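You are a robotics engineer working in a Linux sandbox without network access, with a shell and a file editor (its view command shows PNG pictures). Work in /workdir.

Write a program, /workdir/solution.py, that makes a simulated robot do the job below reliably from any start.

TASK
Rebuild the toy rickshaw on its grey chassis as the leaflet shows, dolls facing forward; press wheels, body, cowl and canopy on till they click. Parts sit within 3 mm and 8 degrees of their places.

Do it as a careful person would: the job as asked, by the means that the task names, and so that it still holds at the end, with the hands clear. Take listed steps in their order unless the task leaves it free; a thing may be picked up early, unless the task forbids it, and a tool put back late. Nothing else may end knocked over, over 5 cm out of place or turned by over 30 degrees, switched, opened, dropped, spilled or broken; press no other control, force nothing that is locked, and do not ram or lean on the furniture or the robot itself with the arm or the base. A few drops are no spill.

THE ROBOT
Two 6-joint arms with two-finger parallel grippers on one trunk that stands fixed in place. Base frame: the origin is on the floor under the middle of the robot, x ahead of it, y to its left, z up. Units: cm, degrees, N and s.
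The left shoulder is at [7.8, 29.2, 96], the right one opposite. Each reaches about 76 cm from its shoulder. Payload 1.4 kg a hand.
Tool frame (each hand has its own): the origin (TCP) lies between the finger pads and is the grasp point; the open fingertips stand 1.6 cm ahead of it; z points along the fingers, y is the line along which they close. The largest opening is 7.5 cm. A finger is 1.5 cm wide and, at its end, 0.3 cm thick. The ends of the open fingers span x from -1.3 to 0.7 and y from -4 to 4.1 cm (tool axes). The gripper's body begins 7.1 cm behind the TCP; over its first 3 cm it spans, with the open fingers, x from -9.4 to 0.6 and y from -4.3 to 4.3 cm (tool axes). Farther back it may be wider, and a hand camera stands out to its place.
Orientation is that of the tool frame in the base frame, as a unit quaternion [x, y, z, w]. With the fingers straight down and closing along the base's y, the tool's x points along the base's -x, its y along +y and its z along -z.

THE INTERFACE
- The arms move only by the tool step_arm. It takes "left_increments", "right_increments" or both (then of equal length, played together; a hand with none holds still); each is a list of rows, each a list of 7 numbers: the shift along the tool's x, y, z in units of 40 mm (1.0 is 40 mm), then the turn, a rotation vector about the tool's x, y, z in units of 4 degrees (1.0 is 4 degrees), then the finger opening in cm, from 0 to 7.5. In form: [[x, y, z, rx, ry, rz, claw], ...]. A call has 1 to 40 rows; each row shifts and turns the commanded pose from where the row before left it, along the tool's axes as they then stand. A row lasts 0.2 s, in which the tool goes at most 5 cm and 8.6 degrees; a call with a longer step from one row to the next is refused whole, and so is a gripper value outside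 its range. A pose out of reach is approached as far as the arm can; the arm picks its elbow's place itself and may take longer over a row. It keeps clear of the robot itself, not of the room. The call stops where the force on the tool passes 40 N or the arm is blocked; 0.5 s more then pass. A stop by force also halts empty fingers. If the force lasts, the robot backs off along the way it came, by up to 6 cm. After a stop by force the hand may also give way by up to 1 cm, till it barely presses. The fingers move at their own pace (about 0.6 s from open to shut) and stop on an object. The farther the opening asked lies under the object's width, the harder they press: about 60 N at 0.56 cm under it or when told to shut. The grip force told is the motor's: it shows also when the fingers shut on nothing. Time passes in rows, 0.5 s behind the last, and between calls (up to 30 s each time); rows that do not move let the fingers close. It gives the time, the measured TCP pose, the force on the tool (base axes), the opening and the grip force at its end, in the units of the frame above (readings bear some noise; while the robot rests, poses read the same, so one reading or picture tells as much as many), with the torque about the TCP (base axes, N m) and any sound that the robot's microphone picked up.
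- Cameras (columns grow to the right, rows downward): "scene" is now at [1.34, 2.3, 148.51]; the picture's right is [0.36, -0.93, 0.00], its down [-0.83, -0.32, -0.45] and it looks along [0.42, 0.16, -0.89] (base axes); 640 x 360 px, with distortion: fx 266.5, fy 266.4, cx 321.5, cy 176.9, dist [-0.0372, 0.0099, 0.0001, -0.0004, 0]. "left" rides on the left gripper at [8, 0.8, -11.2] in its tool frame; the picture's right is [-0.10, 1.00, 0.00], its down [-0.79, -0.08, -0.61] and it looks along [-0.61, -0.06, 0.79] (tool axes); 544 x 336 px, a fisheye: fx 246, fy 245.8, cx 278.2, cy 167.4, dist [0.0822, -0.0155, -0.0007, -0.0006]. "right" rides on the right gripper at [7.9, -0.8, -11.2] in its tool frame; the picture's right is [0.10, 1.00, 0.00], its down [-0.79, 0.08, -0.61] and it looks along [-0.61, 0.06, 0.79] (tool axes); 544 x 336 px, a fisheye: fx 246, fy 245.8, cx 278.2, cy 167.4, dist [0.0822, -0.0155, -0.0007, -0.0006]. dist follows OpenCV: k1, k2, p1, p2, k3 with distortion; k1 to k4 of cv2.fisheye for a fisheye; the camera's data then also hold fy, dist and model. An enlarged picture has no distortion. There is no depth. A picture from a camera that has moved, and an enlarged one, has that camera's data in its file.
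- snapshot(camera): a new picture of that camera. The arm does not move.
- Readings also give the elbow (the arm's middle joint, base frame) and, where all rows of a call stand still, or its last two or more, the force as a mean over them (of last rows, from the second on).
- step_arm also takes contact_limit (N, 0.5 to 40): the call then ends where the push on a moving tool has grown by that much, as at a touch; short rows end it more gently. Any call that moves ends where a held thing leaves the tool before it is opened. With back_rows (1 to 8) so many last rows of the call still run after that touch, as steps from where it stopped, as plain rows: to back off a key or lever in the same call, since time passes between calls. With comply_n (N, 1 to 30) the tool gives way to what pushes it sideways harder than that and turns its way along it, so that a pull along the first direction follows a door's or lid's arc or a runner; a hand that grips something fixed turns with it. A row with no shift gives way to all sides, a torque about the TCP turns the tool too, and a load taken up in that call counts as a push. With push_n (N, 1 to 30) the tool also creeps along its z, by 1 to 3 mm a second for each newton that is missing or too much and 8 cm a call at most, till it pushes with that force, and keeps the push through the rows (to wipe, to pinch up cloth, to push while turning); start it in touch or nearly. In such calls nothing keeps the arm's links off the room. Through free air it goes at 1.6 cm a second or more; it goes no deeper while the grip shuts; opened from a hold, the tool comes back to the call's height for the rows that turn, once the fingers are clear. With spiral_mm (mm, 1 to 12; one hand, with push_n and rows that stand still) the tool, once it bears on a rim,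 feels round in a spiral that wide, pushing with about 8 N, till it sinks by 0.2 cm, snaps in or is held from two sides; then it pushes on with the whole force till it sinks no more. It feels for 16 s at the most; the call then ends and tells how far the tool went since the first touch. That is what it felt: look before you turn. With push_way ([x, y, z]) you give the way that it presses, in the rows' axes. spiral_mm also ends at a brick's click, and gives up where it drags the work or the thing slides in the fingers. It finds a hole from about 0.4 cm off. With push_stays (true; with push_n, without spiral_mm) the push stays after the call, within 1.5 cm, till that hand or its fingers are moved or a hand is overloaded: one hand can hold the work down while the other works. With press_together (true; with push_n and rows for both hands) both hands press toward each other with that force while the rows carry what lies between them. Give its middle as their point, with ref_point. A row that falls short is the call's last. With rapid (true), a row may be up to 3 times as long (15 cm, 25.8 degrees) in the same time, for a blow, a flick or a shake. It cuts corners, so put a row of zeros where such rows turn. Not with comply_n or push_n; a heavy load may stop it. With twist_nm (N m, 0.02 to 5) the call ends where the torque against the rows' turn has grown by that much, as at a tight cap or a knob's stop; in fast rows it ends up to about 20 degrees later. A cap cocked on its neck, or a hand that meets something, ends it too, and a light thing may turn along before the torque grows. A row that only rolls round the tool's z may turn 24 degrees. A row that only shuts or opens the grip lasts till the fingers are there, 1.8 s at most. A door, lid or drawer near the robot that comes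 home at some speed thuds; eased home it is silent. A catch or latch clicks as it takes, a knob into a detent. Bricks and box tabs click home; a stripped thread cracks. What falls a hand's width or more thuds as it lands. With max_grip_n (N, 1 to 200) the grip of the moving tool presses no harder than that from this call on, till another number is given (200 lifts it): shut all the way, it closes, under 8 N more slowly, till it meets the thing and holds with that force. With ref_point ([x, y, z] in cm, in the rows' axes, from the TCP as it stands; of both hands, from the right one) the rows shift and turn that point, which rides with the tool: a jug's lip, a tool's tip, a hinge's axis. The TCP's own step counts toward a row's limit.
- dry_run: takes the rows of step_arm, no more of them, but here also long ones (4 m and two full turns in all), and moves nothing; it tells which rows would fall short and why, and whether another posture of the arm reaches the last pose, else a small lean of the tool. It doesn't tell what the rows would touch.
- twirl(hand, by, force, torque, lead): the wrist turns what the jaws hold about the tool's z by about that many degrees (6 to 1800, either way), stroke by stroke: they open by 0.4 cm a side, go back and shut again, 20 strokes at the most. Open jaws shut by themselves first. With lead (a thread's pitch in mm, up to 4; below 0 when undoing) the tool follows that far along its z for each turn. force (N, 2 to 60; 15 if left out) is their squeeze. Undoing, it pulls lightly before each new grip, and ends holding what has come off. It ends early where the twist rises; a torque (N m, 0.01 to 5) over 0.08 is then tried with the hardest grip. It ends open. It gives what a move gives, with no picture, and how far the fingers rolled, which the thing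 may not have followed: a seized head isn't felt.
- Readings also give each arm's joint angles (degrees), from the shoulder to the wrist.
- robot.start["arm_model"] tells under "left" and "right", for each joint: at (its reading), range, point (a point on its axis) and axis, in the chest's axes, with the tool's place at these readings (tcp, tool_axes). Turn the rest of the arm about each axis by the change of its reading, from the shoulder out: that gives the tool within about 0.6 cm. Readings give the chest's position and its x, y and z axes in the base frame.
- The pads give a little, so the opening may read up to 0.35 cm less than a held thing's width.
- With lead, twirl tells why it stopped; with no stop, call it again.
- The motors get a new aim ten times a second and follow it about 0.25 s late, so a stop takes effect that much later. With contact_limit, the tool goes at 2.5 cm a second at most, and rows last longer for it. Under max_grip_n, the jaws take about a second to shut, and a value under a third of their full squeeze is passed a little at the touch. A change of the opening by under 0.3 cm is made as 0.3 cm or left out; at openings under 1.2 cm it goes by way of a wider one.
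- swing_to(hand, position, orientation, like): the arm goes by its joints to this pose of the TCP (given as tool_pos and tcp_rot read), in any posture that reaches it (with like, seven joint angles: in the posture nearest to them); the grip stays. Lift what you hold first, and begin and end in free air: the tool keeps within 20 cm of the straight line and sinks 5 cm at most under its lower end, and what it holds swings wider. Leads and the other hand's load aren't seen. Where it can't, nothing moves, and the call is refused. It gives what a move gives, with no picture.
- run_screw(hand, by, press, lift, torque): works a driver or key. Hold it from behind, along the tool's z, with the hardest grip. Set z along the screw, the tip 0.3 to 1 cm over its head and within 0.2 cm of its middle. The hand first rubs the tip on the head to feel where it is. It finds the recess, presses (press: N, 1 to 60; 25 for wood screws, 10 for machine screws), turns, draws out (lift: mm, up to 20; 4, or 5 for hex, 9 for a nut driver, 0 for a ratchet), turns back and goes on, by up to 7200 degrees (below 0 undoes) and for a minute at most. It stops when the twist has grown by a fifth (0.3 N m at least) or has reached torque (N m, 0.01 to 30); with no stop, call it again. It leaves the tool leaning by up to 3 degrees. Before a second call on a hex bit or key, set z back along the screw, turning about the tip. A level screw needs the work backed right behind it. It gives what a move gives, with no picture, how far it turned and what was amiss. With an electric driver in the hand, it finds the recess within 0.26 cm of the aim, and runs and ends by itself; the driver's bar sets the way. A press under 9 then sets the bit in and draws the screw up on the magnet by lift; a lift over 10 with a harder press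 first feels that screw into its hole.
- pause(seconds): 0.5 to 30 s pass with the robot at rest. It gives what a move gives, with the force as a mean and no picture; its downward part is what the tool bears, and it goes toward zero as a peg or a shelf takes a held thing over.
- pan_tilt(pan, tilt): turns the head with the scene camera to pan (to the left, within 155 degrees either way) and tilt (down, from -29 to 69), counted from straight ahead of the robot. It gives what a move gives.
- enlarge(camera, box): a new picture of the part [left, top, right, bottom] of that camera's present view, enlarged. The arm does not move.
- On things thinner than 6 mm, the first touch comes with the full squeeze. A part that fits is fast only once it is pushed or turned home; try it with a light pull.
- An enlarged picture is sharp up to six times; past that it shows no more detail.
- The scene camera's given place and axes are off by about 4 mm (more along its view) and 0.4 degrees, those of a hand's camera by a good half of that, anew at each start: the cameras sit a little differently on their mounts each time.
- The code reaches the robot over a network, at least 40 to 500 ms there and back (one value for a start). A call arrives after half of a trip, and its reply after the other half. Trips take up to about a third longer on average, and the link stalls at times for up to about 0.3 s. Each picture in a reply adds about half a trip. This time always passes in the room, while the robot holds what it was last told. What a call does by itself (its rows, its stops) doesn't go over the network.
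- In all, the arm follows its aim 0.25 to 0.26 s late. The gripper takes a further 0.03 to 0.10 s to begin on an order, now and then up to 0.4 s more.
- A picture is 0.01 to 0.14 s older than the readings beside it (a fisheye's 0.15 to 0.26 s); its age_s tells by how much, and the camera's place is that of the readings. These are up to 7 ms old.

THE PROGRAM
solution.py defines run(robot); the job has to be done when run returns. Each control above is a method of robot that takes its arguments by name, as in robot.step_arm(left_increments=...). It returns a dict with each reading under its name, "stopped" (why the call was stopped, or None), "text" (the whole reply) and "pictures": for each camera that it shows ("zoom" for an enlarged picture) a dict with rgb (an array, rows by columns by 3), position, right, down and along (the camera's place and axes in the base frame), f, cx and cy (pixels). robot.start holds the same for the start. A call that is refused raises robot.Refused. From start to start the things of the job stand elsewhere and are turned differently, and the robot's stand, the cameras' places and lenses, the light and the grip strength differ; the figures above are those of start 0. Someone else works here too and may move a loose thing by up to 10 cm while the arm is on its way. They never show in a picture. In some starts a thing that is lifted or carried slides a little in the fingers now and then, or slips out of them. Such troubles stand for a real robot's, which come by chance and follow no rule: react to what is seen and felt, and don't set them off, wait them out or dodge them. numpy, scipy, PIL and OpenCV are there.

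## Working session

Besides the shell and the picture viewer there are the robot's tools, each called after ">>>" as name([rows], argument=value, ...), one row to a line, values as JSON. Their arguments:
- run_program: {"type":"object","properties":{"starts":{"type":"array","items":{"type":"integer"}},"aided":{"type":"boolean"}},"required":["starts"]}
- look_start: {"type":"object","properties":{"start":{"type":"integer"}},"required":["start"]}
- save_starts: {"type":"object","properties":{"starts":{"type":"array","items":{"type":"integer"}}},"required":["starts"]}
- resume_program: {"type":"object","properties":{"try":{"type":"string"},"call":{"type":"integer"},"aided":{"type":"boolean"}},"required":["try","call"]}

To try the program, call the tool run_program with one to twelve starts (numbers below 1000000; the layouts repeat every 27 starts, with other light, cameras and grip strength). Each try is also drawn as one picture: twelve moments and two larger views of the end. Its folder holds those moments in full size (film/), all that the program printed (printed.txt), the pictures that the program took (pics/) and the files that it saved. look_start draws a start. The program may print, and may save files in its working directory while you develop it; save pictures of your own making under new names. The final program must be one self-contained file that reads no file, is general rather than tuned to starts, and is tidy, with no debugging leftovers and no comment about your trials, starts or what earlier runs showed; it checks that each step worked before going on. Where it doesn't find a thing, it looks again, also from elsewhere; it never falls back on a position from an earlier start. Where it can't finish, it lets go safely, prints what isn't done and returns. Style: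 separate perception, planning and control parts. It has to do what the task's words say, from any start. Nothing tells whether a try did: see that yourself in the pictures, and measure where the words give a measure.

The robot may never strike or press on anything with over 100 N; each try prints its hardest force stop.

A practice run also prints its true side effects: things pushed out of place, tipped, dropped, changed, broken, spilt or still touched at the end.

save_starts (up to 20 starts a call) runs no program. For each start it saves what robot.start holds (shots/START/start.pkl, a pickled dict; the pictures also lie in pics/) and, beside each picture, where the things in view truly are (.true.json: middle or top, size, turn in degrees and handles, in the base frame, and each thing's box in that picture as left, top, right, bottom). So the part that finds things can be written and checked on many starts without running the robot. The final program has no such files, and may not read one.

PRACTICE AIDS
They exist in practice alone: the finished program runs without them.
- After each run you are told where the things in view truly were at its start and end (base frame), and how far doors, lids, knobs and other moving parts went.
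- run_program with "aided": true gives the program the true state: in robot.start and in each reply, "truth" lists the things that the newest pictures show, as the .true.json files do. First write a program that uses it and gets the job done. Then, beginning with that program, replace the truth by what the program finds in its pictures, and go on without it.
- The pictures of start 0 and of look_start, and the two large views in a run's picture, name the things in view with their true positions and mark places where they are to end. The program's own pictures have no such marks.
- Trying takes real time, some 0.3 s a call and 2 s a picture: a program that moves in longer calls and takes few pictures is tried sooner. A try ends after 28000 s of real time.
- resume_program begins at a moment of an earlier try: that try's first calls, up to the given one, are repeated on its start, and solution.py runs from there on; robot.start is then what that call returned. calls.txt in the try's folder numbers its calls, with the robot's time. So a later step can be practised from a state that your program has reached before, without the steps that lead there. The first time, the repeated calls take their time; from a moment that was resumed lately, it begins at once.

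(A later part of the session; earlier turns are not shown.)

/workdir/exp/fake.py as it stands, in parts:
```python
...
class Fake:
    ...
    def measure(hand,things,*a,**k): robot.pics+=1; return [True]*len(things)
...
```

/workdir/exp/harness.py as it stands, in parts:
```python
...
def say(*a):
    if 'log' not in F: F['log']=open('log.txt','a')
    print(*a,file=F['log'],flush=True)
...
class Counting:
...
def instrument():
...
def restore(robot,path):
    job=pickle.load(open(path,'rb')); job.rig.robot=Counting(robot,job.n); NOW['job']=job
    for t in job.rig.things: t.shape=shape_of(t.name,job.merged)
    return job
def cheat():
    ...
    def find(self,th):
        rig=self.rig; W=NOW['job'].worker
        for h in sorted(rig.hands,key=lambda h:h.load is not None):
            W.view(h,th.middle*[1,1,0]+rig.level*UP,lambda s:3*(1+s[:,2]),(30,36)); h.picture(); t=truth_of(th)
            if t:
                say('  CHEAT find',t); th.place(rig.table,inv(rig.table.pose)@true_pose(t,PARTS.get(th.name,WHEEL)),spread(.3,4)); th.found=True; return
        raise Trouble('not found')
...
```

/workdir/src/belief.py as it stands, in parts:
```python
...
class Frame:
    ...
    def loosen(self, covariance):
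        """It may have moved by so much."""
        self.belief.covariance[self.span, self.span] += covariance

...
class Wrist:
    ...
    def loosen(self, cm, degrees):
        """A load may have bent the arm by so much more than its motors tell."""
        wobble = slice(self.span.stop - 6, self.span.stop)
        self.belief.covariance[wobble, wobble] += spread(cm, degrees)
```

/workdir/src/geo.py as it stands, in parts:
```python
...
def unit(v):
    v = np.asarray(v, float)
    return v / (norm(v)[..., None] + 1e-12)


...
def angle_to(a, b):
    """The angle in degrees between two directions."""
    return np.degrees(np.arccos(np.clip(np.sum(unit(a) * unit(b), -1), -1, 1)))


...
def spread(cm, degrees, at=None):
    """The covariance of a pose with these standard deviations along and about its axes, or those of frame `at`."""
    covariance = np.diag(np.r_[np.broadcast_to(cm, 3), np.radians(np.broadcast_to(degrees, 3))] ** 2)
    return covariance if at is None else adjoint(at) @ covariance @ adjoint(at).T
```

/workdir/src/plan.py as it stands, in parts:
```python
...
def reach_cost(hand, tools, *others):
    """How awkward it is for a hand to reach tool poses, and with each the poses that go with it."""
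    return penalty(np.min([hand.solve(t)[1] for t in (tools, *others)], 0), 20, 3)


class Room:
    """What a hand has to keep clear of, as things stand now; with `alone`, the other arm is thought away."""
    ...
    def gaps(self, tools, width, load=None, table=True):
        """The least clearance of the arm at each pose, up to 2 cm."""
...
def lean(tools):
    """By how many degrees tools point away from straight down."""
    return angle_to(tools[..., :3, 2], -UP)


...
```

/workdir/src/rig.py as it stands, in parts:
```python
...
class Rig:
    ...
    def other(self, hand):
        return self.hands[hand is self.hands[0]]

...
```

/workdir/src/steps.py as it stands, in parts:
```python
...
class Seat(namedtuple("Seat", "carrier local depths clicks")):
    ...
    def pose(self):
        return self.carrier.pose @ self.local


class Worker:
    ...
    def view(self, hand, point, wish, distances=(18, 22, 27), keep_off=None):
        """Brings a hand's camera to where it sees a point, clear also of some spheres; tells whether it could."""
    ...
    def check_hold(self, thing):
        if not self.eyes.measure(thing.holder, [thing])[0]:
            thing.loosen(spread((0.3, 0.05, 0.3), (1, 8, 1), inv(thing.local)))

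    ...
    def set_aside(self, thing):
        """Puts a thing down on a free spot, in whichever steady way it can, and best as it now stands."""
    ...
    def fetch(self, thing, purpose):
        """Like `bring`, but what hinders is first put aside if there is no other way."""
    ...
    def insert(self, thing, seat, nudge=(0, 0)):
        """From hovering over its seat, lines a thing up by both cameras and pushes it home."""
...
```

View /workdir/start0/pics/000_scene.png

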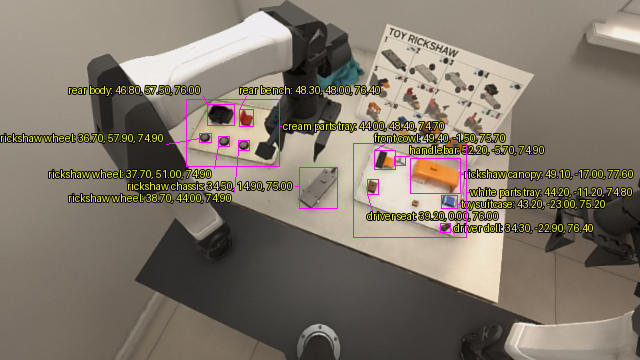

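```bash
cd /workdir && sed -n 359,420p runs/013_start11/log.txt | cut -c1-170; echo ...; sed -n 650,677p runs/013_start11/log.txt | cut -c1-170
```

```text
CHECKPOINT mount_the_bench call 410 clock 508.6 cpu 39
  take 410 bench left w 0.7 at [-1.4  -0.25  1.85] z [ 0.  0. -1.] x [ 0. -1.  0.] 
    see 412 l bench  ag 0.95 ext 11 sur 2.2 [-0.43 -0.08 -0.01 -0.01  0.31  0.61]
    see 414 l bench  ag 0.95 ext 9 sur 0.9 [-0.1  -0.01 -0.02 -0.03  0.1   0.07]
    grip 418 left 0 -> 0.66 52.2 [ 1.3 -0.8  0.8]
    see 420 l bench  ag 0.93 ext 8 sur 0.7 [-0.    0.06 -0.    0.6   0.36  0.35]
    view 423 right True [ 9.18  6.28 87.27]
    see 424 r chassis MISSED ag 0.02 0.03 0.07 0.07 ext 57 sur 0.1 [ 0. -0.  0.  0. -0. -0.]
PRINT 424 Trying to mount the bench: the chassis is not where it was
    view 425 right True [ 23.91  -2.27 101.12]
  CHEAT find {'name': 'rickshaw chassis', 'centre': [33.9, 6.2, 76.0], 'size': [15.7, 5.0, 2.0], 'yaw': -179.0, 'tilt': 0, 'foot_top_z': [75.0, 77.0]}
    view 428 right True [15.84 -1.55 87.08]
    see 429 r chassis  ag 0.59 0.58 0.59 0.58 ext 79 sur 2.1 [-0.44  0.51 -0.21  0.45 -1.55  1.08]
    see 431 l bench  ag 0.90 ext 8 sur 0.4 [ 0.   -0.01 -0.01 -0.35  0.01  0.09]
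    see 431 l chassis  ag 0.45 0.81 0.78 0.81 ext 50 sur 2.8 [ 0.72  0.14 -0.04 -0.73  1.49  0.19]
    see 432 r bench  ag 0.75 0.93 0.93 0.89 ext 9 sur 1.2 [-0.05  0.09 -0.17 -0.71  0.71  1.39]
    see 432 r chassis  ag 0.84 ext 45 sur 4.2 [-0.2  -0.06  0.03  0.61 -1.53  0.01]
    see 434 l bench  ag 0.90 ext 8 sur 1.0 [ 0.02 -0.03 -0.01  0.23 -0.64 -0.37]
    see 434 l chassis  ag 0.38 0.81 0.83 0.84 ext 53 sur 1.7 [ 0.25  0.26 -0.06 -0.15  0.04 -0.39]
    see 435 r bench  ag 0.86 ext 9 sur 1.5 [-0.03 -0.11 -0.   -0.08  0.01  0.28]
    see 435 r chassis  ag 0.76 0.80 0.81 0.82 ext 39 sur 2.7 [-0.12 -0.07  0.06  0.33 -0.2   0.02]
    see 441 l bench  ag 0.90 ext 5 sur 0.6 [ 0.01 -0.    0.    0.05  0.01 -0.14]
    see 441 l chassis  ag 0.86 ext 57 sur 1.3 [ 0.07 -0.02 -0.05 -0.01 -0.    0.01]
    see 442 r bench  ag 0.72 0.72 0.72 0.68 ext 6 sur 0.4 [-0.   -0.    0.02 -0.03  0.06 -0.  ]
    see 442 r chassis  ag 0.81 ext 42 sur 1.4 [-0.05 -0.02 -0.    0.06 -0.03 -0.  ]
    push 444 bench off [-0.01  0.01  0.67 -0.12 -0.1   0.01]
       445 [-0.02 -0.05  0.52 -0.04 -0.03  0.16] F [-0.08 -0.4   2.2 ]
       446 [-0.   -0.04  0.47 -0.12 -0.11  0.16] F [-0.1  0.7  4.2]
       447 [ 0.04 -0.04  0.42 -0.13 -0.1   0.16] F [-0.94  0.63  8.22]
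    pushed 447 False
    see 450 l bench  ag 0.88 ext 8 sur 0.2 [ 0.   -0.01  0.   -0.23 -0.04  0.04]
    see 450 l chassis  ag 0.85 ext 54 sur 1.1 [ 0.1   0.03 -0.02 -0.03  0.    0.3 ]
    see 451 r bench  ag 0.83 ext 9 sur 1.1 [ 0.01  0.   -0.07  0.15 -0.04  0.07]
    see 451 r chassis  ag 0.79 0.81 0.81 0.78 ext 39 sur 1.6 [-0.06 -0.05  0.01  0.02 -0.08 -0.05]
    see 453 l bench  ag 0.88 ext 8 sur 0.3 [ 0.   -0.    0.   -0.02 -0.03  0.02]
    see 453 l chassis  ag 0.81 ext 53 sur 1.1 [ 0.06  0.01 -0.02 -0.08 -0.07 -0.04]
    see 454 r bench  ag 0.84 ext 9 sur 0.6 [-0.01 -0.01  0.02  0.    0.02  0.04]
    see 454 r chassis  ag 0.76 0.79 0.79 0.80 ext 37 sur 0.9 [-0.02 -0.01 -0.01  0.03 -0.01 -0.02]
    see 459 l bench  ag 0.86 ext 5 sur 0.4 [ 0.   -0.    0.    0.02 -0.01 -0.04]
    see 459 l chassis  ag 0.85 ext 57 sur 1.1 [ 0.03  0.02 -0.05 -0.06  0.03  0.03]
    see 460 r bench  ag 0.69 0.72 0.82 0.77 ext 6 sur 0.7 [ 0.03 -0.03  0.06  0.01  0.36 -0.68]
    see 460 r chassis  ag 0.80 ext 40 sur 0.7 [-0.02 -0.01 -0.    0.01 -0.01 -0.01]
    push 464 bench off [-0.01  0.01  0.67  0.1   0.06  0.05]
       465 [-0.03 -0.01  0.57  0.09  0.06  0.05] F [-0.72 -1.37  1.91]
       466 [ 0.02 -0.02  0.47  0.01  0.15  0.12] F [-0.36 -1.79  6.3 ]
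       467 [ 0.02 -0.02  0.46  0.01  0.15  0.12] F [-0.4  -0.79  7.41]
    pushed 467 False
    see 470 l bench  ag 0.88 ext 8 sur 0.5 [-0.04  0.   -0.01 -0.27 -0.31  0.76]
    see 470 l chassis  ag 0.85 ext 52 sur 1.2 [ 0.12  0.04 -0.   -0.02  0.02 -0.15]
    see 471 r bench  ag 0.88 ext 10 sur 1.1 [-0.01  0.06 -0.05  0.29 -0.1   0.07]
    see 471 r chassis  ag 0.84 ext 37 sur 1.1 [-0.03 -0.02  0.01  0.07 -0.09 -0.02]
    see 473 l bench  ag 0.88 ext 8 sur 0.3 [ 0.   -0.    0.   -0.01 -0.02 -0.02]
    see 473 l chassis  ag 0.84 ext 53 sur 2.0 [ 0.08  0.13  0.    0.04 -0.03 -0.16]
    see 474 r bench  ag 0.82 ext 9 sur 0.6 [-0.01 -0.01  0.02  0.04  0.01  0.04]
    see 474 r chassis  ag 0.80 ext 38 sur 0.7 [-0.02 -0.01 -0.    0.01  0.   -0.03]
    see 480 l bench  ag 0.82 ext 5 sur 0.2 [ 0.   -0.    0.    0.01  0.02 -0.06]
    see 480 l chassis  ag 0.80 0.87 0.86 0.84 ext 56 sur 0.6 [ 0.04  0.03 -0.    0.   -0.06  0.03]
    see 481 r bench  ag 0.73 0.70 0.76 0.85 ext 6 sur 0.7 [ 0.01 -0.05  0.04 -0.17  0.33 -1.01]
    see 481 r chassis  ag 0.78 0.77 0.78 0.79 ext 41 sur 0.5 [-0.01 -0.01 -0.    0.   -0.   -0.01]
    push 483 bench off [ 0.04 -0.03  0.65 -0.1   0.18 -0.17]
       484 [ 0.13 -0.04  0.51 -0.09  0.18 -0.18] F [-1.39  3.45  4.93]
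       485 [ 0.12 -0.06  0.45 -0.17  0.26 -0.18] F [0.23 0.79 5.9 ]
...
    see 734 r bench  ag 0.82 ext 11 sur 0.2 [-0.    0.   -0.    0.    0.01  0.03]
    see 734 r chassis  ag 0.84 ext 36 sur 0.5 [-0.01 -0.    0.    0.01 -0.02  0.03]
   STOP 736 stopped in row 2 (left hand): the force on the tool changed by as much as was asked; the commanded pose now lies on the row's line, as far along as th
    see 737 l bench  ag 0.85 ext 6 sur 0.1 [-0.    0.    0.   -0.02 -0.01  0.01]
    see 737 l chassis  ag 0.81 ext 54 sur 0.8 [-0.01 -0.03 -0.02 -0.   -0.    0.09]
    see 738 r bench  ag 0.87 ext 10 sur 0.3 [ 0.   -0.   -0.   -0.01  0.   -0.  ]
    see 738 r chassis  ag 0.83 ext 35 sur 0.5 [-0.01 -0.    0.   -0.   -0.02 -0.01]
   STOP 740 stopped in row 1 (left hand): the force on the tool passed its limit at 42 N (the readings are from after the stop); the commanded pose is now the mea
   STOP 742 stopped in row 1 (left hand): the force on the tool passed its limit at 47 N (the readings are from after the stop); the commanded pose is now the mea
    push 742 bench off [-0.04 -0.09  2.01 -0.15 -0.26  0.86]
       743 [-0.03 -0.07  1.98 -0.15 -0.26  0.86] F [-0.21 -0.97  4.41]
       744 [-0.02 -0.06  1.95 -0.15 -0.26  0.86] F [-0.18  0.23  5.9 ]
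       745 [ 0.39 -0.33  0.71 -0.81 -1.14  0.87] F [  0.27  -0.37 -17.81]
       746 [ 0.34 -0.39  0.52 -0.72 -1.06  0.88] F [ -0.84  -0.06 -13.99]
       747 [ 0.36 -0.36  0.48 -0.81 -1.13  0.87] F [  0.68  -0.39 -11.11]
       748 [ 0.33 -0.41  0.43 -0.72 -1.24  0.94] F [ 1.02 -1.91 -7.02]
       749 [ 0.4  -0.33  0.41 -0.72 -1.23  0.94] F [ 0.19 -1.73 -3.5 ]
       750 [ 0.44 -0.3   0.34 -0.65 -1.48  0.9 ] F [-0.82 -2.44 -0.38]
       751 [ 0.47 -0.26  0.31 -0.5  -1.48  0.9 ] F [-0.05 -2.3   3.2 ]
       752 [ 0.48 -0.27  0.23 -0.4  -1.43  1.  ] F [ 0.73 -3.36  7.09]
    pushed 752 True
    grip 755 left 1.75 -> 1.65 0.1 [ 0.6  1.1 14. ]
    see 757 l chassis  ag 0.70 0.76 0.77 0.77 ext 61 sur 4.4 [ 0.41 -0.11  0.04 -0.02 -0.19  1.72]
    see 757 l bench  ag 0.04 0.44 0.48 0.92 ext 5 sur 0.0 [ -0.03  -0.06   0.65  -2.97 -11.5    0.49]
    see 758 r chassis  ag 0.74 0.77 0.78 0.78 ext 38 sur 2.9 [ 0.1  -0.14 -0.08 -0.2  -0.04  0.07]
    see 758 r bench  ag 0.74 0.76 0.74 0.69 ext 5 sur 0.7 [ 0.01  0.   -0.1   0.65  0.04  0.03]
  SEATED 758 bench seen [  0.39  -0.13   0.67  -2.32 -11.54   0.58] truth ([38.1, 7.2, 79.7], -172.0, 11) ([33.7, 6.7, 76.0], -174.0, 0) rel [ 3.49 -0.03  2.7 ]
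CHECKPOINT mount_the_handlebar call 758 clock 877.2 cpu 71
```

```bash
cd /workdir && K=1 C=3 python exp/show.py 013_11 431r 432r 434r 435r 441r 442r && echo ok
```

```text
ok
```

View /tmp/a.png

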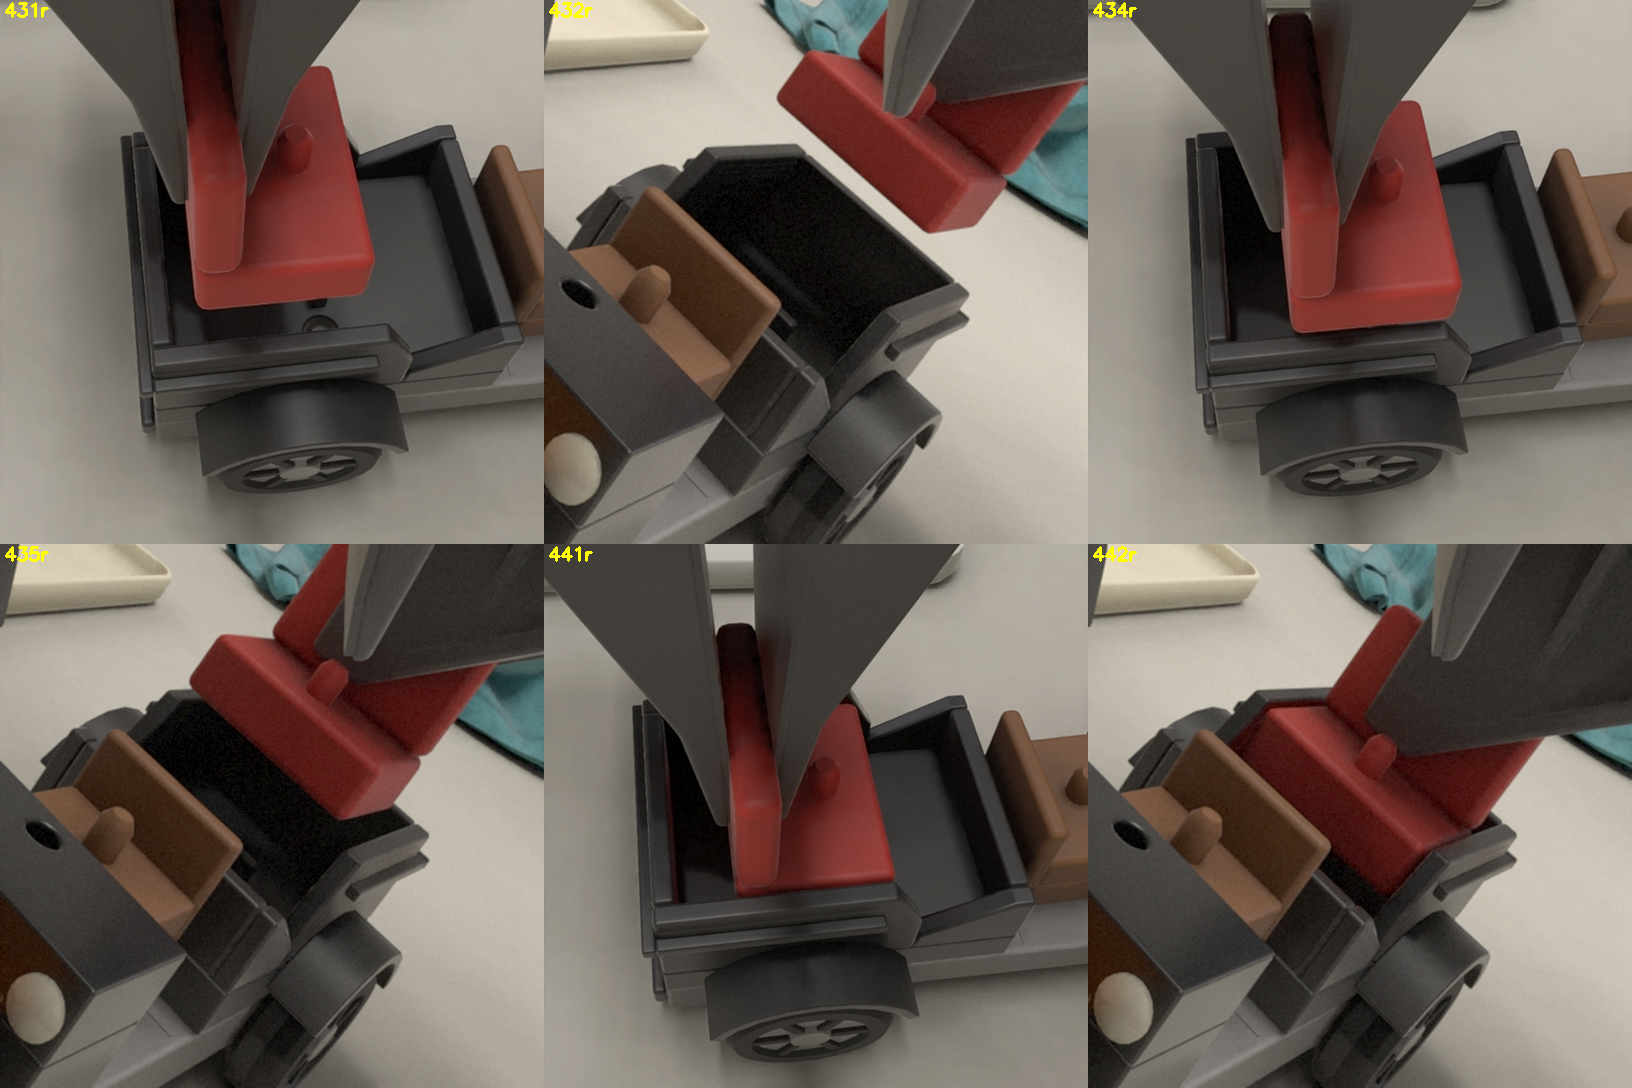

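```bash
cd /workdir && cat > exp/under.py <<'E'
from harness import *
def show_under(job,th):
    rig,W=job.rig,job.worker
    hand=W.fetch(th,lambda h,g:np.where(lean(g.pose)<45,(lean(g.pose)/30)**2,np.inf)); mate=rig.other(hand)
    rnd=np.random.default_rng(0); side=np.sign(hand.chain.base[1])
    T=pose(rnd.uniform((30,-3,92),(44,10,102),(20000,3))*[1,side,1],Rotation.random(20000,random_state=0).as_matrix())
    want=unit([0,-side,0.35])
    c=angle_to(-T[:,:3,2],want)/10+reach_cost(hand,T@inv(th.local))
    room=Room(hand,alone=True)
    for i in np.argsort(c)[:40]:
        if room.gaps(T[i]@inv(th.local),hand.width,room.load)>1.5: break
    W.go(hand,T[i]@inv(th.local),still=2); W.check_hold(th)
    z=th.pose[:3,2]
    for tilt in ((0,0,0),(0.5,0,0),(-0.5,0,0),(0,0,-0.6)):
        w=unit(z+tilt)
        W.view(mate,th.pose[:3,3],lambda s:(angle_to(s,w)/8)**2,(14,17,21))
        th.loosen(spread(.1,1))
        job.eyes.measure(mate,[th],radius=th.shape.reach+1)
    W.set_aside(th)
def main(robot,state,names):
    instrument(); cheat(); job=restore(robot,state)
    for n in names:
        for _ in range(3):
            try:
                th=job.parts[n]
                if not th.found: job.scout.find(th)
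                show_under(job,th); break
            except Trouble as t: say('TROUBLE',t)
E
cat > solution.py <<'E'
import sys
sys.path.insert(0, '/workdir/exp')
import under


def run(robot):
    under.main(robot,'/workdir/runs/013_start11/state_410.pkl',['bench','suitcase','canopy','handlebar','passenger'])
E
```

```text
(no output)
```

>>> resume_program(try="013_start11", call=410, aided=true)

```text
start 11: the program ran to its end; ended at 1053 s after 310 calls; force stops 1, the hardest at 44 N; side effects: none; picture: runs/014_start11/film.png
truly, at the start (base frame, cm): rickshaw chassis middle [48.7, 5.6, 75.0], turned -26.0 degrees; rear bench middle [50.5, 34.2, 76.4], turned -81.0 degrees; passenger doll middle [51.7, 26.3, 76.4], turned -81.0 degrees; driver seat middle [37.2, -8.7, 76.0], turned -93.0 degrees; driver doll middle [33.5, -24.5, 76.4], turned -76.0 degrees; handlebar middle [57.1, -30.1, 75.3], turned 20.0 degrees; toy suitcase middle [37.1, -31.6, 75.2], turned -151.0 degrees; rickshaw wheel middle [38.8, 44.1, 74.9], turned -81.0 degrees; rickshaw wheel middle [39.9, 37.2, 74.9], turned -81.0 degrees; rickshaw wheel middle [41.0, 30.2, 74.9], turned -81.0 degrees; rickshaw wheel middle [42.1, 23.3, 74.9], turned -81.0 degrees; rear body middle [49.0, 43.8, 76.0], turned -81.0 degrees; front cowl middle [47.4, -10.5, 75.7], turned -93.0 degrees; rickshaw canopy middle [46.5, -26.1, 77.6], turned -93.0 degrees; white parts tray middle [41.8, -20.1, 74.8], turned -93.0 degrees; cream parts tray middle [46.2, 34.6, 74.7], turned -81.0 degrees
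truly, at the end (base frame, cm):
```

```bash
cd /workdir && ls runs/014_start11 && cut -c1-170 runs/014_start11/log.txt | head -120
```

```text
calls.txt
film
film.png
log.txt
pics
printed.txt
solution.py
views.pkl
  take 410 bench left w 4.1 at [-1.65  0.    1.85] z [ 0.  0. -1.] x [-1.  0.  0.] 
    see 412 l bench  ag 0.91 ext 7 sur 2.0 [-0.37 -0.08 -0.07  0.12  0.17  0.75]
    see 414 l bench  ag 0.90 ext 6 sur 0.4 [-0.04  0.01 -0.    0.01  0.02 -0.  ]
    grip 417 left 0 -> 3.99 52.3 [0.5 0.2 2. ]
    see 419 l bench  ag 0.98 ext 5 sur 0.3 [-0.01  0.   -0.03  0.04  0.23  0.09]
    see 422 l bench  ag 0.91 ext 5 sur 0.3 [ 0.01 -0.01 -0.02 -0.07  0.   -0.05]
    view 423 right True [ 43.28 -14.08 104.13]
    see 424 r bench  ag 1.00 ext 13 sur 2.4 [-0.49 -0.2   0.12  0.75  0.41  0.04]
    view 425 right True [ 34.26 -13.79 103.6 ]
    see 426 r bench  ag 0.92 ext 6 sur 0.3 [-0.05  0.    0.01  0.02 -0.29 -0.05]
    view 427 right True [ 47.16 -12.25 103.71]
    see 428 r bench  ag 0.99 ext 10 sur 0.8 [ 0.12 -0.03  0.02  0.02  0.07  0.17]
    view 429 right True [ 42.94 -12.75 107.12]
    see 430 r bench  ag 0.99 ext 10 sur 1.0 [-0.09 -0.08 -0.11  0.14 -0.46 -0.13]
  put 430 bench left w 4.08 at [-1.56  0.13  1.89] z [-0.   -0.01 -1.  ] x [-1. -0.  0.] [24.95 -2.3  74.  ]
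    see 433 l bench  ag 0.91 ext 5 sur 1.0 [ 0.07  0.09  0.06 -0.35 -0.47  0.14]
    grip 438 left 5.08 -> 5.08 0.1 [ 0.3 -0.7  1. ]
    see 440 l bench  ag 0.91 ext 7 sur 0.7 [ 0.1   0.02 -0.03  0.05 -0.26  0.57]
  take 440 bench right w 0.7 at [-1.4   1.13  2.42] z [ 0.    0.71 -0.71] x [0.   0.71 0.71] 
    see 443 r bench  ag 0.90 ext 7 sur 3.9 [-0.34  0.62  0.04  1.31  1.05 -0.16]
    see 445 r bench  ag 0.98 ext 6 sur 1.0 [-0.05  0.03  0.02  0.06  0.01 -0.1 ]
TROUBLE the bench was not gripped as planned
  take 449 bench left w 4.1 at [-1.65  0.    1.85] z [ 0.  0. -1.] x [-1.  0.  0.] 
    see 452 l bench  ag 0.88 ext 11 sur 0.5 [ 0.07 -0.13 -0.05 -0.23 -1.99  0.26]
    see 454 l bench  ag 0.91 ext 7 sur 0.5 [-0.01  0.03 -0.03 -0.04  0.04  0.06]
    grip 456 left 0 -> 3.99 52.1 [0.6 0.7 1.7]
    see 458 l bench  ag 0.93 ext 5 sur 0.5 [ 0.05  0.01  0.01  0.03 -0.54  0.35]
    see 460 l bench  ag 0.93 ext 5 sur 0.1 [ 0.    0.   -0.01 -0.01 -0.05  0.02]
    view 461 right True [ 42.9  -13.88 103.41]
    see 462 r bench  ag 1.00 ext 13 sur 1.7 [-0.23 -0.19  0.1   0.65  1.8  -0.35]
    view 463 right True [ 34.27 -13.68 103.33]
    see 464 r bench  ag 0.92 ext 6 sur 0.4 [ 0.01  0.05 -0.02  0.05 -0.11 -0.2 ]
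    view 465 right True [ 46.74 -12.04 103.31]
    see 466 r bench  ag 0.99 ext 10 sur 0.6 [ 0.01 -0.05 -0.07 -0.22 -0.1   0.4 ]
    view 467 right True [ 42.63 -12.67 106.68]
    see 468 r bench  ag 0.99 ext 10 sur 0.8 [-0.02 -0.09 -0.05  0.1  -0.45 -0.24]
  put 468 bench left w 4.08 at [-1.72  0.1   1.78] z [ 0.01 -0.01 -1.  ] x [-1.   -0.   -0.01] [25.3 -4.  74. ]
    see 471 l bench  ag 0.91 ext 5 sur 0.9 [ 0.06  0.06  0.05 -0.4  -0.4   0.2 ]
    grip 476 left 5.08 -> 5.08 0.1 [ 0.  -0.2  0.1]
    see 478 l bench  ag 1.00 ext 7 sur 0.8 [ 0.06  0.07 -0.07 -1.17  0.15  0.37]
  take 478 bench right w 0.7 at [-1.4   0.95  2.2 ] z [ 0.    0.81 -0.59] x [ 0.   -0.59 -0.81] 
    see 481 r bench MISSED ag 0.01 0.01 0.07 0.16 ext 11 sur 0.3 [ 0.  0. -0.  0. -0.  0.]
TROUBLE the bench is not where it was
    view 482 left True [ 22.8   -2.42 104.32]
  CHEAT find {'name': 'rear bench', 'centre': [23.7, -11.9, 76.0], 'size': [2.9, 4.1, 4.0], 'yaw': 0.0, 'tilt': 0, 'foot_top_z': [74.0, 78.0]}
  take 483 bench left w 4.1 at [-1.65  0.    1.85] z [ 0.  0. -1.] x [-1.  0.  0.] 
    see 486 l bench  ag 0.93 ext 10 sur 3.1 [-0.6  -0.8   0.26 -0.7  -2.87  0.96]
    see 488 l bench  ag 0.00 0.00 0.62 0.50 ext 6 sur 0.0 [ 0.58  0.02  0.24  0.14 -2.23 -0.19]
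   STOP 489 stopped in row 3 (left hand): the force on the tool changed by as much as was asked; the commanded pose now lies on the row's line, as far along as th
TROUBLE the bench was not gripped as planned
  take 490 suitcase right w 3.8 at [0.   0.   0.38] z [ 0.  0. -1.] x [ 0. -1.  0.] 
    see 493 r suitcase  ag 0.74 0.99 0.98 0.98 ext 20 sur 1.4 [-0.22 -0.65  0.04 -1.02 -0.49  1.11]
    see 495 r suitcase  ag 0.98 ext 20 sur 0.5 [-0.01 -0.02  0.03 -0.2  -0.13  0.03]
    grip 498 right 0 -> 3.73 51.7 [-0.4 -0.6  0.1]
    see 500 r suitcase  ag 0.98 ext 17 sur 1.3 [-0.02  0.08  0.06 -0.17 -0.05 -0.01]
    see 502 r suitcase  ag 0.94 ext 17 sur 0.4 [-0.    0.    0.   -0.19 -0.11  0.06]
    view 503 left True [ 30.76  19.01 103.87]
    see 504 l suitcase  ag 0.76 0.76 0.73 0.77 ext 9 sur 3.0 [-0.05  0.6   0.04  0.12 -0.05 -0.81]
    view 505 left True [ 26.66  18.25 103.92]
    see 506 l suitcase  ag 0.73 0.74 0.76 0.71 ext 9 sur 0.7 [ 0.04  0.07 -0.05  0.1  -0.02 -0.35]
    view 507 left True [ 39.31  16.63 103.83]
    see 508 l suitcase  ag 0.85 ext 13 sur 1.2 [ 0.16  0.08 -0.01 -1.07  0.16  0.45]
    view 509 left True [ 31.08  16.03 110.35]
    see 510 l suitcase  ag 0.87 ext 11 sur 1.7 [-0.22  0.01  0.2   0.35 -0.48 -0.08]
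  put 510 suitcase right w 3.82 at [ 0.05 -0.27  0.25] z [-0.01  0.02 -1.  ] x [ 0.01 -1.   -0.02] [25. -3. 74.]
    see 513 r suitcase  ag 0.98 ext 17 sur 2.1 [ 0.04 -0.23 -0.11 -0.06  0.14  0.5 ]
    grip 519 right 4.82 -> 4.82 0.1 [ 1.  -1.3  0.4]
    see 521 r suitcase  ag 0.99 ext 20 sur 0.9 [-0.01 -0.1  -0.03 -0.92  0.44  0.07]
  take 521 suitcase left w 2.56 at [0.33 0.   0.52] z [ 0.71  0.   -0.71] x [-0.71  0.   -0.71] 
    see 524 l suitcase MISSED ag 0.16 0.16 0.16 0.16 ext 16 sur 2.6 [-0.  0. -0.  0.  0.  0.]
TROUBLE the suitcase is not where it was
    view 525 left True [ 31.46   7.92 101.05]
  CHEAT find {'name': 'toy suitcase', 'centre': [25.1, -2.7, 74.8], 'size': [3.8, 2.6, 1.6], 'yaw': -40.0, 'tilt': 0, 'foot_top_z': [74.0, 75.6]}
  take 526 suitcase left w 2.56 at [0.   0.   0.38] z [ 0.  0. -1.] x [-1.  0.  0.] 
    see 528 l suitcase  ag 0.99 ext 17 sur 2.6 [-0.03 -0.78  0.26 -0.85  1.4   0.65]
    see 530 l suitcase  ag 0.99 ext 20 sur 2.5 [-0.11 -0.24  0.03 -0.39  0.16 -0.37]
    grip 534 left 0 -> 2.51 51.8 [ 0.  -1.4  1.5]
    see 536 l suitcase  ag 0.99 ext 16 sur 0.4 [ 0.    0.    0.03 -0.07 -0.35  0.02]
    see 538 l suitcase  ag 1.00 ext 17 sur 0.5 [ 0.   -0.   -0.01  0.03 -0.05  0.04]
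    view 539 right True [ 36.54 -17.23  98.31]
    see 540 r suitcase  ag 0.90 ext 15 sur 1.1 [ 0.05 -0.15 -0.13 -0.17 -0.18 -0.23]
    view 541 right True [ 32.28 -16.35  98.25]
    see 542 r suitcase  ag 0.78 0.79 0.80 0.72 ext 13 sur 1.0 [-0.01  0.1  -0.12  0.38 -0.23 -0.18]
    view 543 right True [ 40.82 -16.61  98.36]
    see 544 r suitcase  ag 0.79 0.78 0.79 0.79 ext 11 sur 0.7 [ 0.01 -0.11 -0.02 -0.13  0.23  0.21]
    view 545 right True [ 36.56 -15.92 101.57]
    see 546 r suitcase  ag 0.88 ext 13 sur 0.8 [ 0.03  0.08 -0.11  0.07  0.13 -0.13]
  put 546 suitcase left w 2.6 at [0.13 0.01 0.65] z [-0. -0. -1.] x [-1. -0.  0.] [25. -3. 74.]
    see 549 l suitcase  ag 0.98 ext 16 sur 0.8 [-0.   -0.    0.12 -0.29 -0.23  0.13]
    grip 555 left 3.6 -> 3.6 0.0 [-1.   0.4 -0.4]
    see 557 l suitcase  ag 0.98 ext 20 sur 1.2 [ 0.01 -0.11  0.07 -0.33  0.17 -0.03]
  take 557 suitcase right w 2.56 at [-0.33  0.    0.52] z [-0.71  0.   -0.71] x [ 0.71  0.   -0.71] 
    see 560 r suitcase  ag 0.99 ext 20 sur 2.9 [-0.24  0.4  -0.03  0.19 -0.    0.05]
    see 562 r suitcase  ag 1.00 ext 17 sur 1.0 [-0.08  0.05  0.02 -0.05  0.05  0.04]
    grip 564 right 0 -> 2.54 52.2 [ 0.5 -0.1  1.3]
    see 566 r suitcase  ag 0.97 ext 13 sur 0.6 [ 0.02  0.01  0.02 -0.12 -0.19  0.18]
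  put 566 suitcase right w 2.63 at [-0.36 -0.    0.46] z [-0.71  0.   -0.71] x [ 0.71 -0.   -0.71] [26.75 -3.27 75.9 ]
    see 568 r suitcase  ag 0.99 ext 14 sur 0.6 [-0.02 -0.01 -0.01 -0.13  0.61  0.07]
    grip 577 right 3.63 -> 3.63 0.0 [-1.1  0.1  0.6]
    see 579 r suitcase MISSED ag 0.00 0.00 0.15 0.16 ext 19 sur 0.0 [-0. -0. -0. -0.  0.  0.]
  take 579 canopy right w 5.7 at [-1.25  0.    3.3 ] z [ 0.  0. -1.] x [-1.  0.  0.] 
    see 581 r canopy  ag 0.74 0.84 0.80 0.78 ext 34 sur 2.9 [-0.51 -0.09 -0.39 -0.63  2.45  0.77]
    see 583 r canopy  ag 0.85 ext 32 sur 0.5 [ 0.03 -0.01 -0.01 -0.07 -0.18  0.01]
    grip 587 right 0 -> 5.54 51.9 [ 0.9 -0.1  0. ]
    see 589 r canopy  ag 0.70 0.83 0.84 0.83 ext 24 sur 1.4 [-0.08  0.01  0.2  -0.05 -2.15 -0.17]
    see 591 r canopy  ag 0.83 ext 24 sur 0.8 [-0.01  0.    0.04  0.19 -0.15  0.01]
    view 592 left True [ 37.27  17.96 105.26]
    see 593 l canopy  ag 0.60 0.62 0.56 0.56 ext 49 sur 2.9 [ 0.41  0.07  0.29 -1.63  0.86 -0.58]
    view 594 left True [ 28.95  17.69 105.59]
    see 595 l canopy MISSED ag 0.49 0.47 0.50 0.50 ext 59 sur 1.4 [ 0.  0. -0. -0. -0. -0.]
    view 596 left True [ 41.49  16.11 105.61]
    see 597 l canopy  ag 0.68 0.68 0.67 0.68 ext 44 sur 1.5 [ 0.15 -0.11  0.04  0.36 -1.29  0.14]
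    view 598 left True [ 36.96  14.76 112.03]
    see 599 l canopy  ag 0.55 0.56 0.60 0.62 ext 48 sur 2.5 [-0.04  0.07  0.26 -1.95  0.83 -0.35]
  put 599 canopy right w 5.63 at [-1.38 -0.03  2.85] z [-0.04  0.04 -1.  ] x [-1.   -0.02  0.04] [ 42.   -17.99  74.4 ]
    see 601 r canopy  ag 0.76 0.82 0.83 0.83 ext 24 sur 2.3 [-0.19 -0.09 -0.11  0.36 -1.33  0.33]
    grip 610 right 6.63 -> 6.63 0.1 [-0.1 -0.2 -0.2]
    see 612 r canopy  ag 0.73 0.83 0.84 0.87 ext 36 sur 3.7 [-0.07  0.16 -0.42  0.78  1.54  1.38]
  take 612 canopy left w 5.7 at [-1.78  0.    3.52] z [-0.71  0.   -0.71] x [ 0.71  0.   -0.71] 
    see 615 l canopy  ag 0.41 0.40 0.63 0.64 ext 35 sur 3.3 [-0.62  0.33  0.25 -0.34 -7.41 -0.46]
```

```bash
cd /workdir && cut -c1-170 runs/014_start11/log.txt | sed -n 121,200p; K=1 C=3 python exp/show.py 014_11 424 428r 504 508r 593 595r && echo ok
```

```text
    see 617 l canopy  ag 0.69 0.70 0.70 0.70 ext 36 sur 2.2 [-0.19  0.09  0.12 -0.13 -0.12 -0.14]
    grip 621 left 0 -> 5.51 52.5 [-0.7  1.3 -1. ]
    see 623 l canopy  ag 0.62 0.63 0.63 0.64 ext 41 sur 1.9 [-0.08 -0.    0.21 -0.07 -0.08 -0.18]
  put 623 canopy left w 5.6 at [-1.62 -0.    3.24] z [-0.7  -0.   -0.71] x [ 0.71  0.   -0.7 ] [33.01 18.09 80.62]
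    see 625 l canopy  ag 0.63 0.64 0.63 0.64 ext 40 sur 0.6 [ 0.02 -0.    0.04  0.03  0.32  0.  ]
    grip 634 left 6.6 -> 6.63 0.0 [-0.5 -0.5  0.4]
    see 636 l canopy MISSED ag 0.03 0.04 0.07 0.07 ext 42 sur 1.4 [ 0. -0. -0.  0.  0. -0.]
  take 636 handlebar right w 1.0 at [ 0.   -0.39 -0.17] z [ 0.   -0.31 -0.95] x [ 0.   -0.95  0.31] 
    see 638 r handlebar  ag 0.69 0.69 0.50 0.53 ext 5 sur 2.3 [ 0.32  0.33  0.01  0.03 -0.07  0.3 ]
    see 640 r handlebar  ag 0.64 0.74 0.57 0.57 ext 5 sur 1.8 [ 0.1   0.2   0.01 -0.54  0.43  0.41]
    grip 644 right 0 -> 0.86 52.2 [-0.8  0.8 -0.5]
    see 646 r handlebar  ag 0.80 0.80 0.78 0.58 ext 4 sur 1.1 [0.02 0.13 0.02 0.23 0.15 0.24]
    see 648 r handlebar  ag 0.83 ext 4 sur 0.5 [ 0.01 -0.   -0.01  0.02  0.03 -0.12]
    view 649 left True [ 31.26  15.78 108.78]
    see 650 l handlebar  ag 0.81 ext 6 sur 1.2 [ 0.14  0.01  0.04  2.03 -0.22 -0.73]
    view 651 left True [ 25.31  11.18 107.47]
    see 652 l handlebar  ag 0.50 0.77 0.76 0.71 ext 6 sur 0.8 [ 0.02  0.03 -0.18  1.17 -2.57 -2.06]
    view 653 left True [ 39.35  13.63 108.86]
    see 654 l handlebar  ag 0.71 0.69 0.70 0.74 ext 6 sur 0.8 [ 0.09  0.    0.04  0.52  0.65 -1.3 ]
    view 655 left True [ 31.49   9.27 112.58]
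    see 656 l handlebar  ag 0.60 0.63 0.65 0.73 ext 6 sur 0.7 [ 0.06  0.23 -0.69 -3.88  3.64  3.54]
  hand_over 656 handlebar left w 3.4 at [0.21 0.   1.69] z [0.45 0.   0.89] x [-0.89  0.    0.45] [35.96 10.86 92.  ]
    see 659 r handlebar  ag 0.74 0.77 0.80 0.88 ext 4 sur 2.0 [ 0.48  0.31  0.02 -0.57 -3.19 -2.75]
    see 661 l handlebar MISSED ag 0.20 0.26 0.39 0.45 ext 3 sur 1.8 [ 0.  0. -0.  0.  0.  0.]
    see 661 l tool_right  ag 0.82 ext 18 sur 1.7 [ 0.   -0.11  0.18  0.09 -0.25  0.04]
    see 662 r handlebar  ag 0.81 ext 2 sur 0.5 [ 0.01  0.03 -0.07  0.46 -1.62  1.19]
    see 662 r tool_left  ag 0.58 0.55 0.59 0.63 ext 8 sur 0.4 [-0.03  0.01  0.02  0.09  0.09  0.08]
    see 664 l handlebar MISSED ag 0.17 0.17 0.20 0.22 ext 4 sur 1.2 [-0.  0. -0.  0.  0.  0.]
    grip 666 left 0 -> 3.17 51.9 [ 2.5  4.9 -0.9]
   SOUND 667 thud
    grip 667 right 1.65 -> 1.62 0.2 [-3.4 -4.6  1.3]
    see 669 l handlebar MISSED ag 0.15 0.18 0.21 0.18 ext 8 sur 2.6 [-0. -0. -0. -0.  0.  0.]
  hand_over 669 handlebar right w 0.7 at [0.   0.07 1.14] z [ 0.    0.16 -0.99] x [ 0.   -0.99 -0.16] [42.75 11.89 87.54]
   STOP 670 stopped in row 2 (right hand): the force on the tool passed its limit at 44 N (the readings are from after the stop) (hand on the other arm); the comm
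TROUBLE the handlebar slipped out of the left hand
    view 671 left True [ 36.04  10.64 107.23]
    view 673 right True [ 26.05  -0.87 100.82]
TROUBLE not found
    view 675 left True [ 36.57  10.68 103.65]
    view 677 right True [ 27.46  -0.05 101.25]
TROUBLE not found
  take 678 passenger left w 1.8 at [0.   0.   0.73] z [ 0.  0. -1.] x [ 0. -1.  0.] 
    see 680 l passenger  ag 0.90 ext 5 sur 2.1 [-0.38 -0.16 -0.06 -0.06  0.05  0.05]
    see 682 l passenger  ag 0.97 ext 9 sur 1.5 [-0.09  0.08  0.05 -0.03 -0.03  0.07]
    grip 686 left 0 -> 1.68 52.2 [-1.8 -0.1 -0.6]
    see 688 l passenger  ag 0.96 ext 6 sur 1.6 [0.   0.15 0.07 0.22 0.01 0.05]
    see 691 l passenger  ag 0.89 ext 6 sur 0.3 [ 0.   -0.    0.01 -0.   -0.13  0.03]
    view 692 right True [ 41.89 -18.86 103.86]
    see 693 r passenger  ag 0.93 ext 6 sur 0.8 [ 0.14 -0.05  0.03  0.42  0.39  0.06]
    view 694 right True [ 33.39 -18.75 103.87]
    see 695 r passenger  ag 0.79 0.86 0.83 0.86 ext 6 sur 0.6 [-0.09 -0.02 -0.02  0.14 -0.32 -0.04]
    view 696 right True [ 41.99 -18.92 103.79]
    see 697 r passenger  ag 0.94 ext 5 sur 0.4 [ 0.06 -0.01 -0.03  0.05  0.43  0.02]
    view 698 right True [ 41.23 -16.01 110.29]
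    see 699 r passenger  ag 0.95 ext 7 sur 0.5 [-0.05 -0.05  0.03  0.08 -0.27 -0.02]
  put 699 passenger left w 1.77 at [-0.01  0.02  0.63] z [ 0.   -0.01 -1.  ] x [-0.   -1.    0.01] [26.   -2.   73.99]
    see 701 l passenger  ag 0.98 ext 6 sur 0.5 [-0.01  0.05  0.03 -0.35 -0.1   0.  ]
    grip 710 left 2.77 -> 2.77 0.0 [ 0.8 -0.8 -0.8]
    see 712 l passenger MISSED ag 0.06 0.07 0.08 0.25 ext 9 sur 1.2 [-0. -0.  0.  0. -0. -0.]
TROUBLE the passenger is not where it was put
    view 713 left True [ 31.82   7.15 101.23]
    view 715 right True [ 31.83 -17.74 101.15]
TROUBLE not found
    view 717 left True [ 31.85   7.21 101.25]
    view 719 right True [ 31.85 -17.77 101.15]
TROUBLE not found
ok
```

View /tmp/a.png

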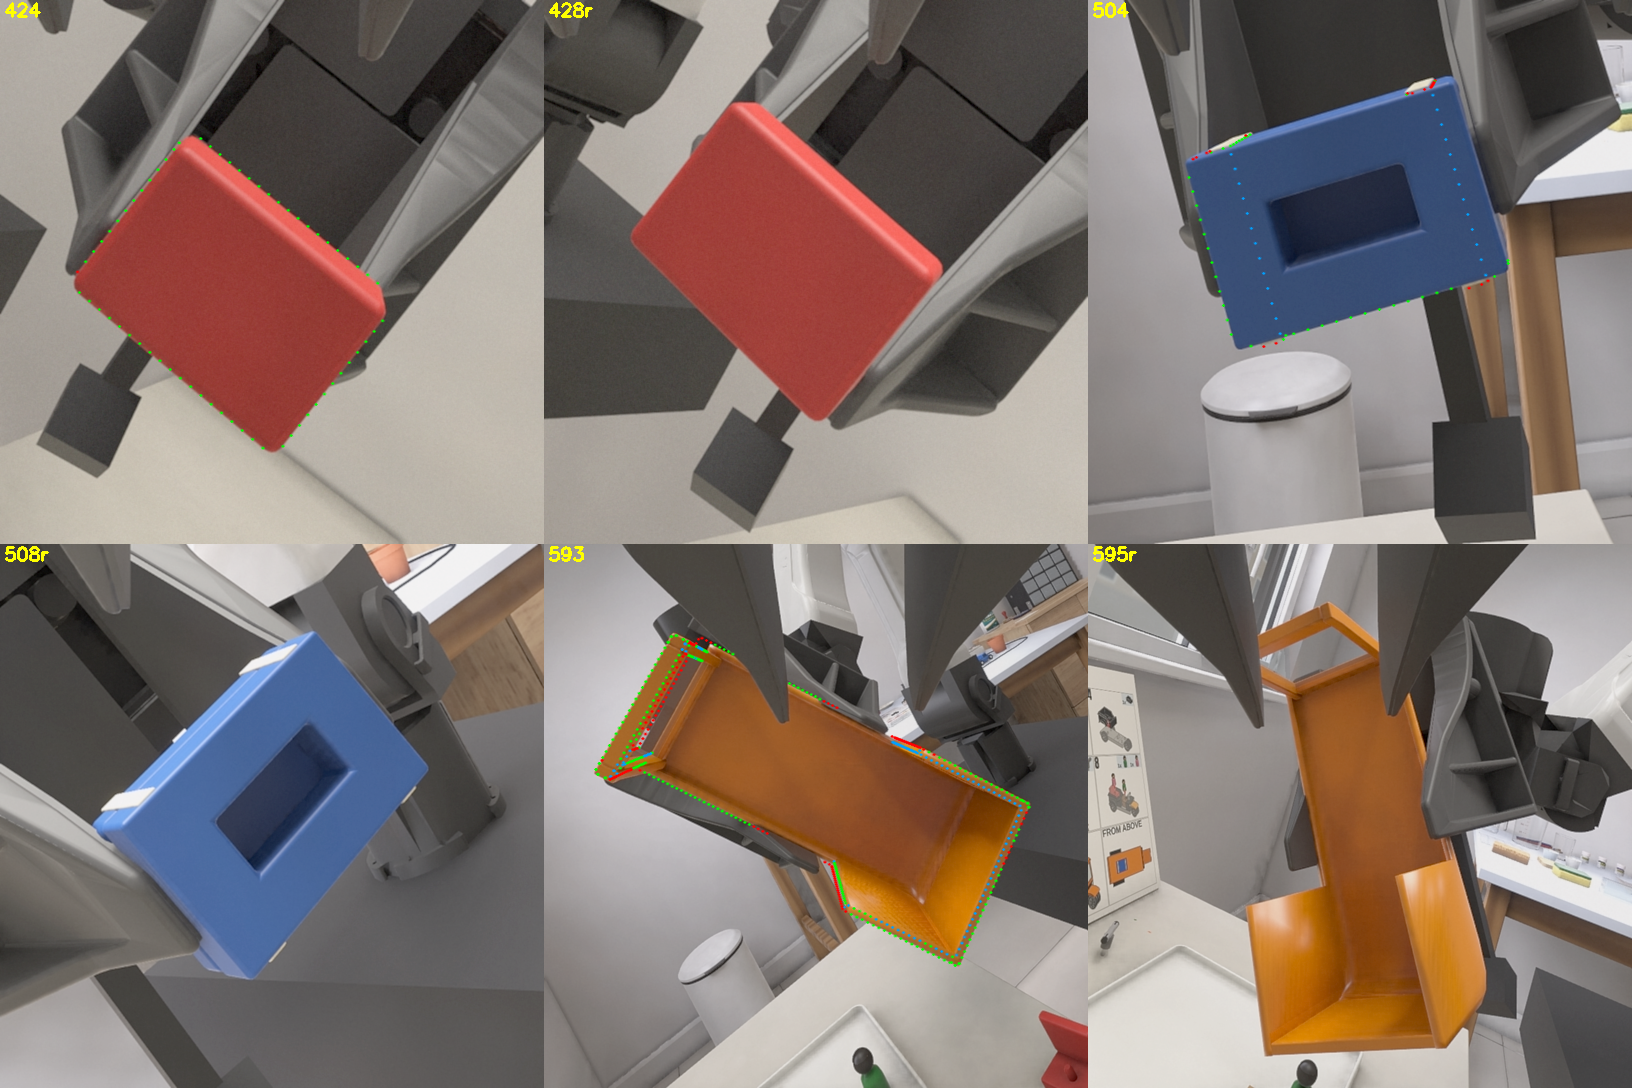

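```bash
cd /workdir && K=1 C=3 python exp/show.py 014_11 640 650 652 654 656 693 && echo ok
```

```text
ok
```

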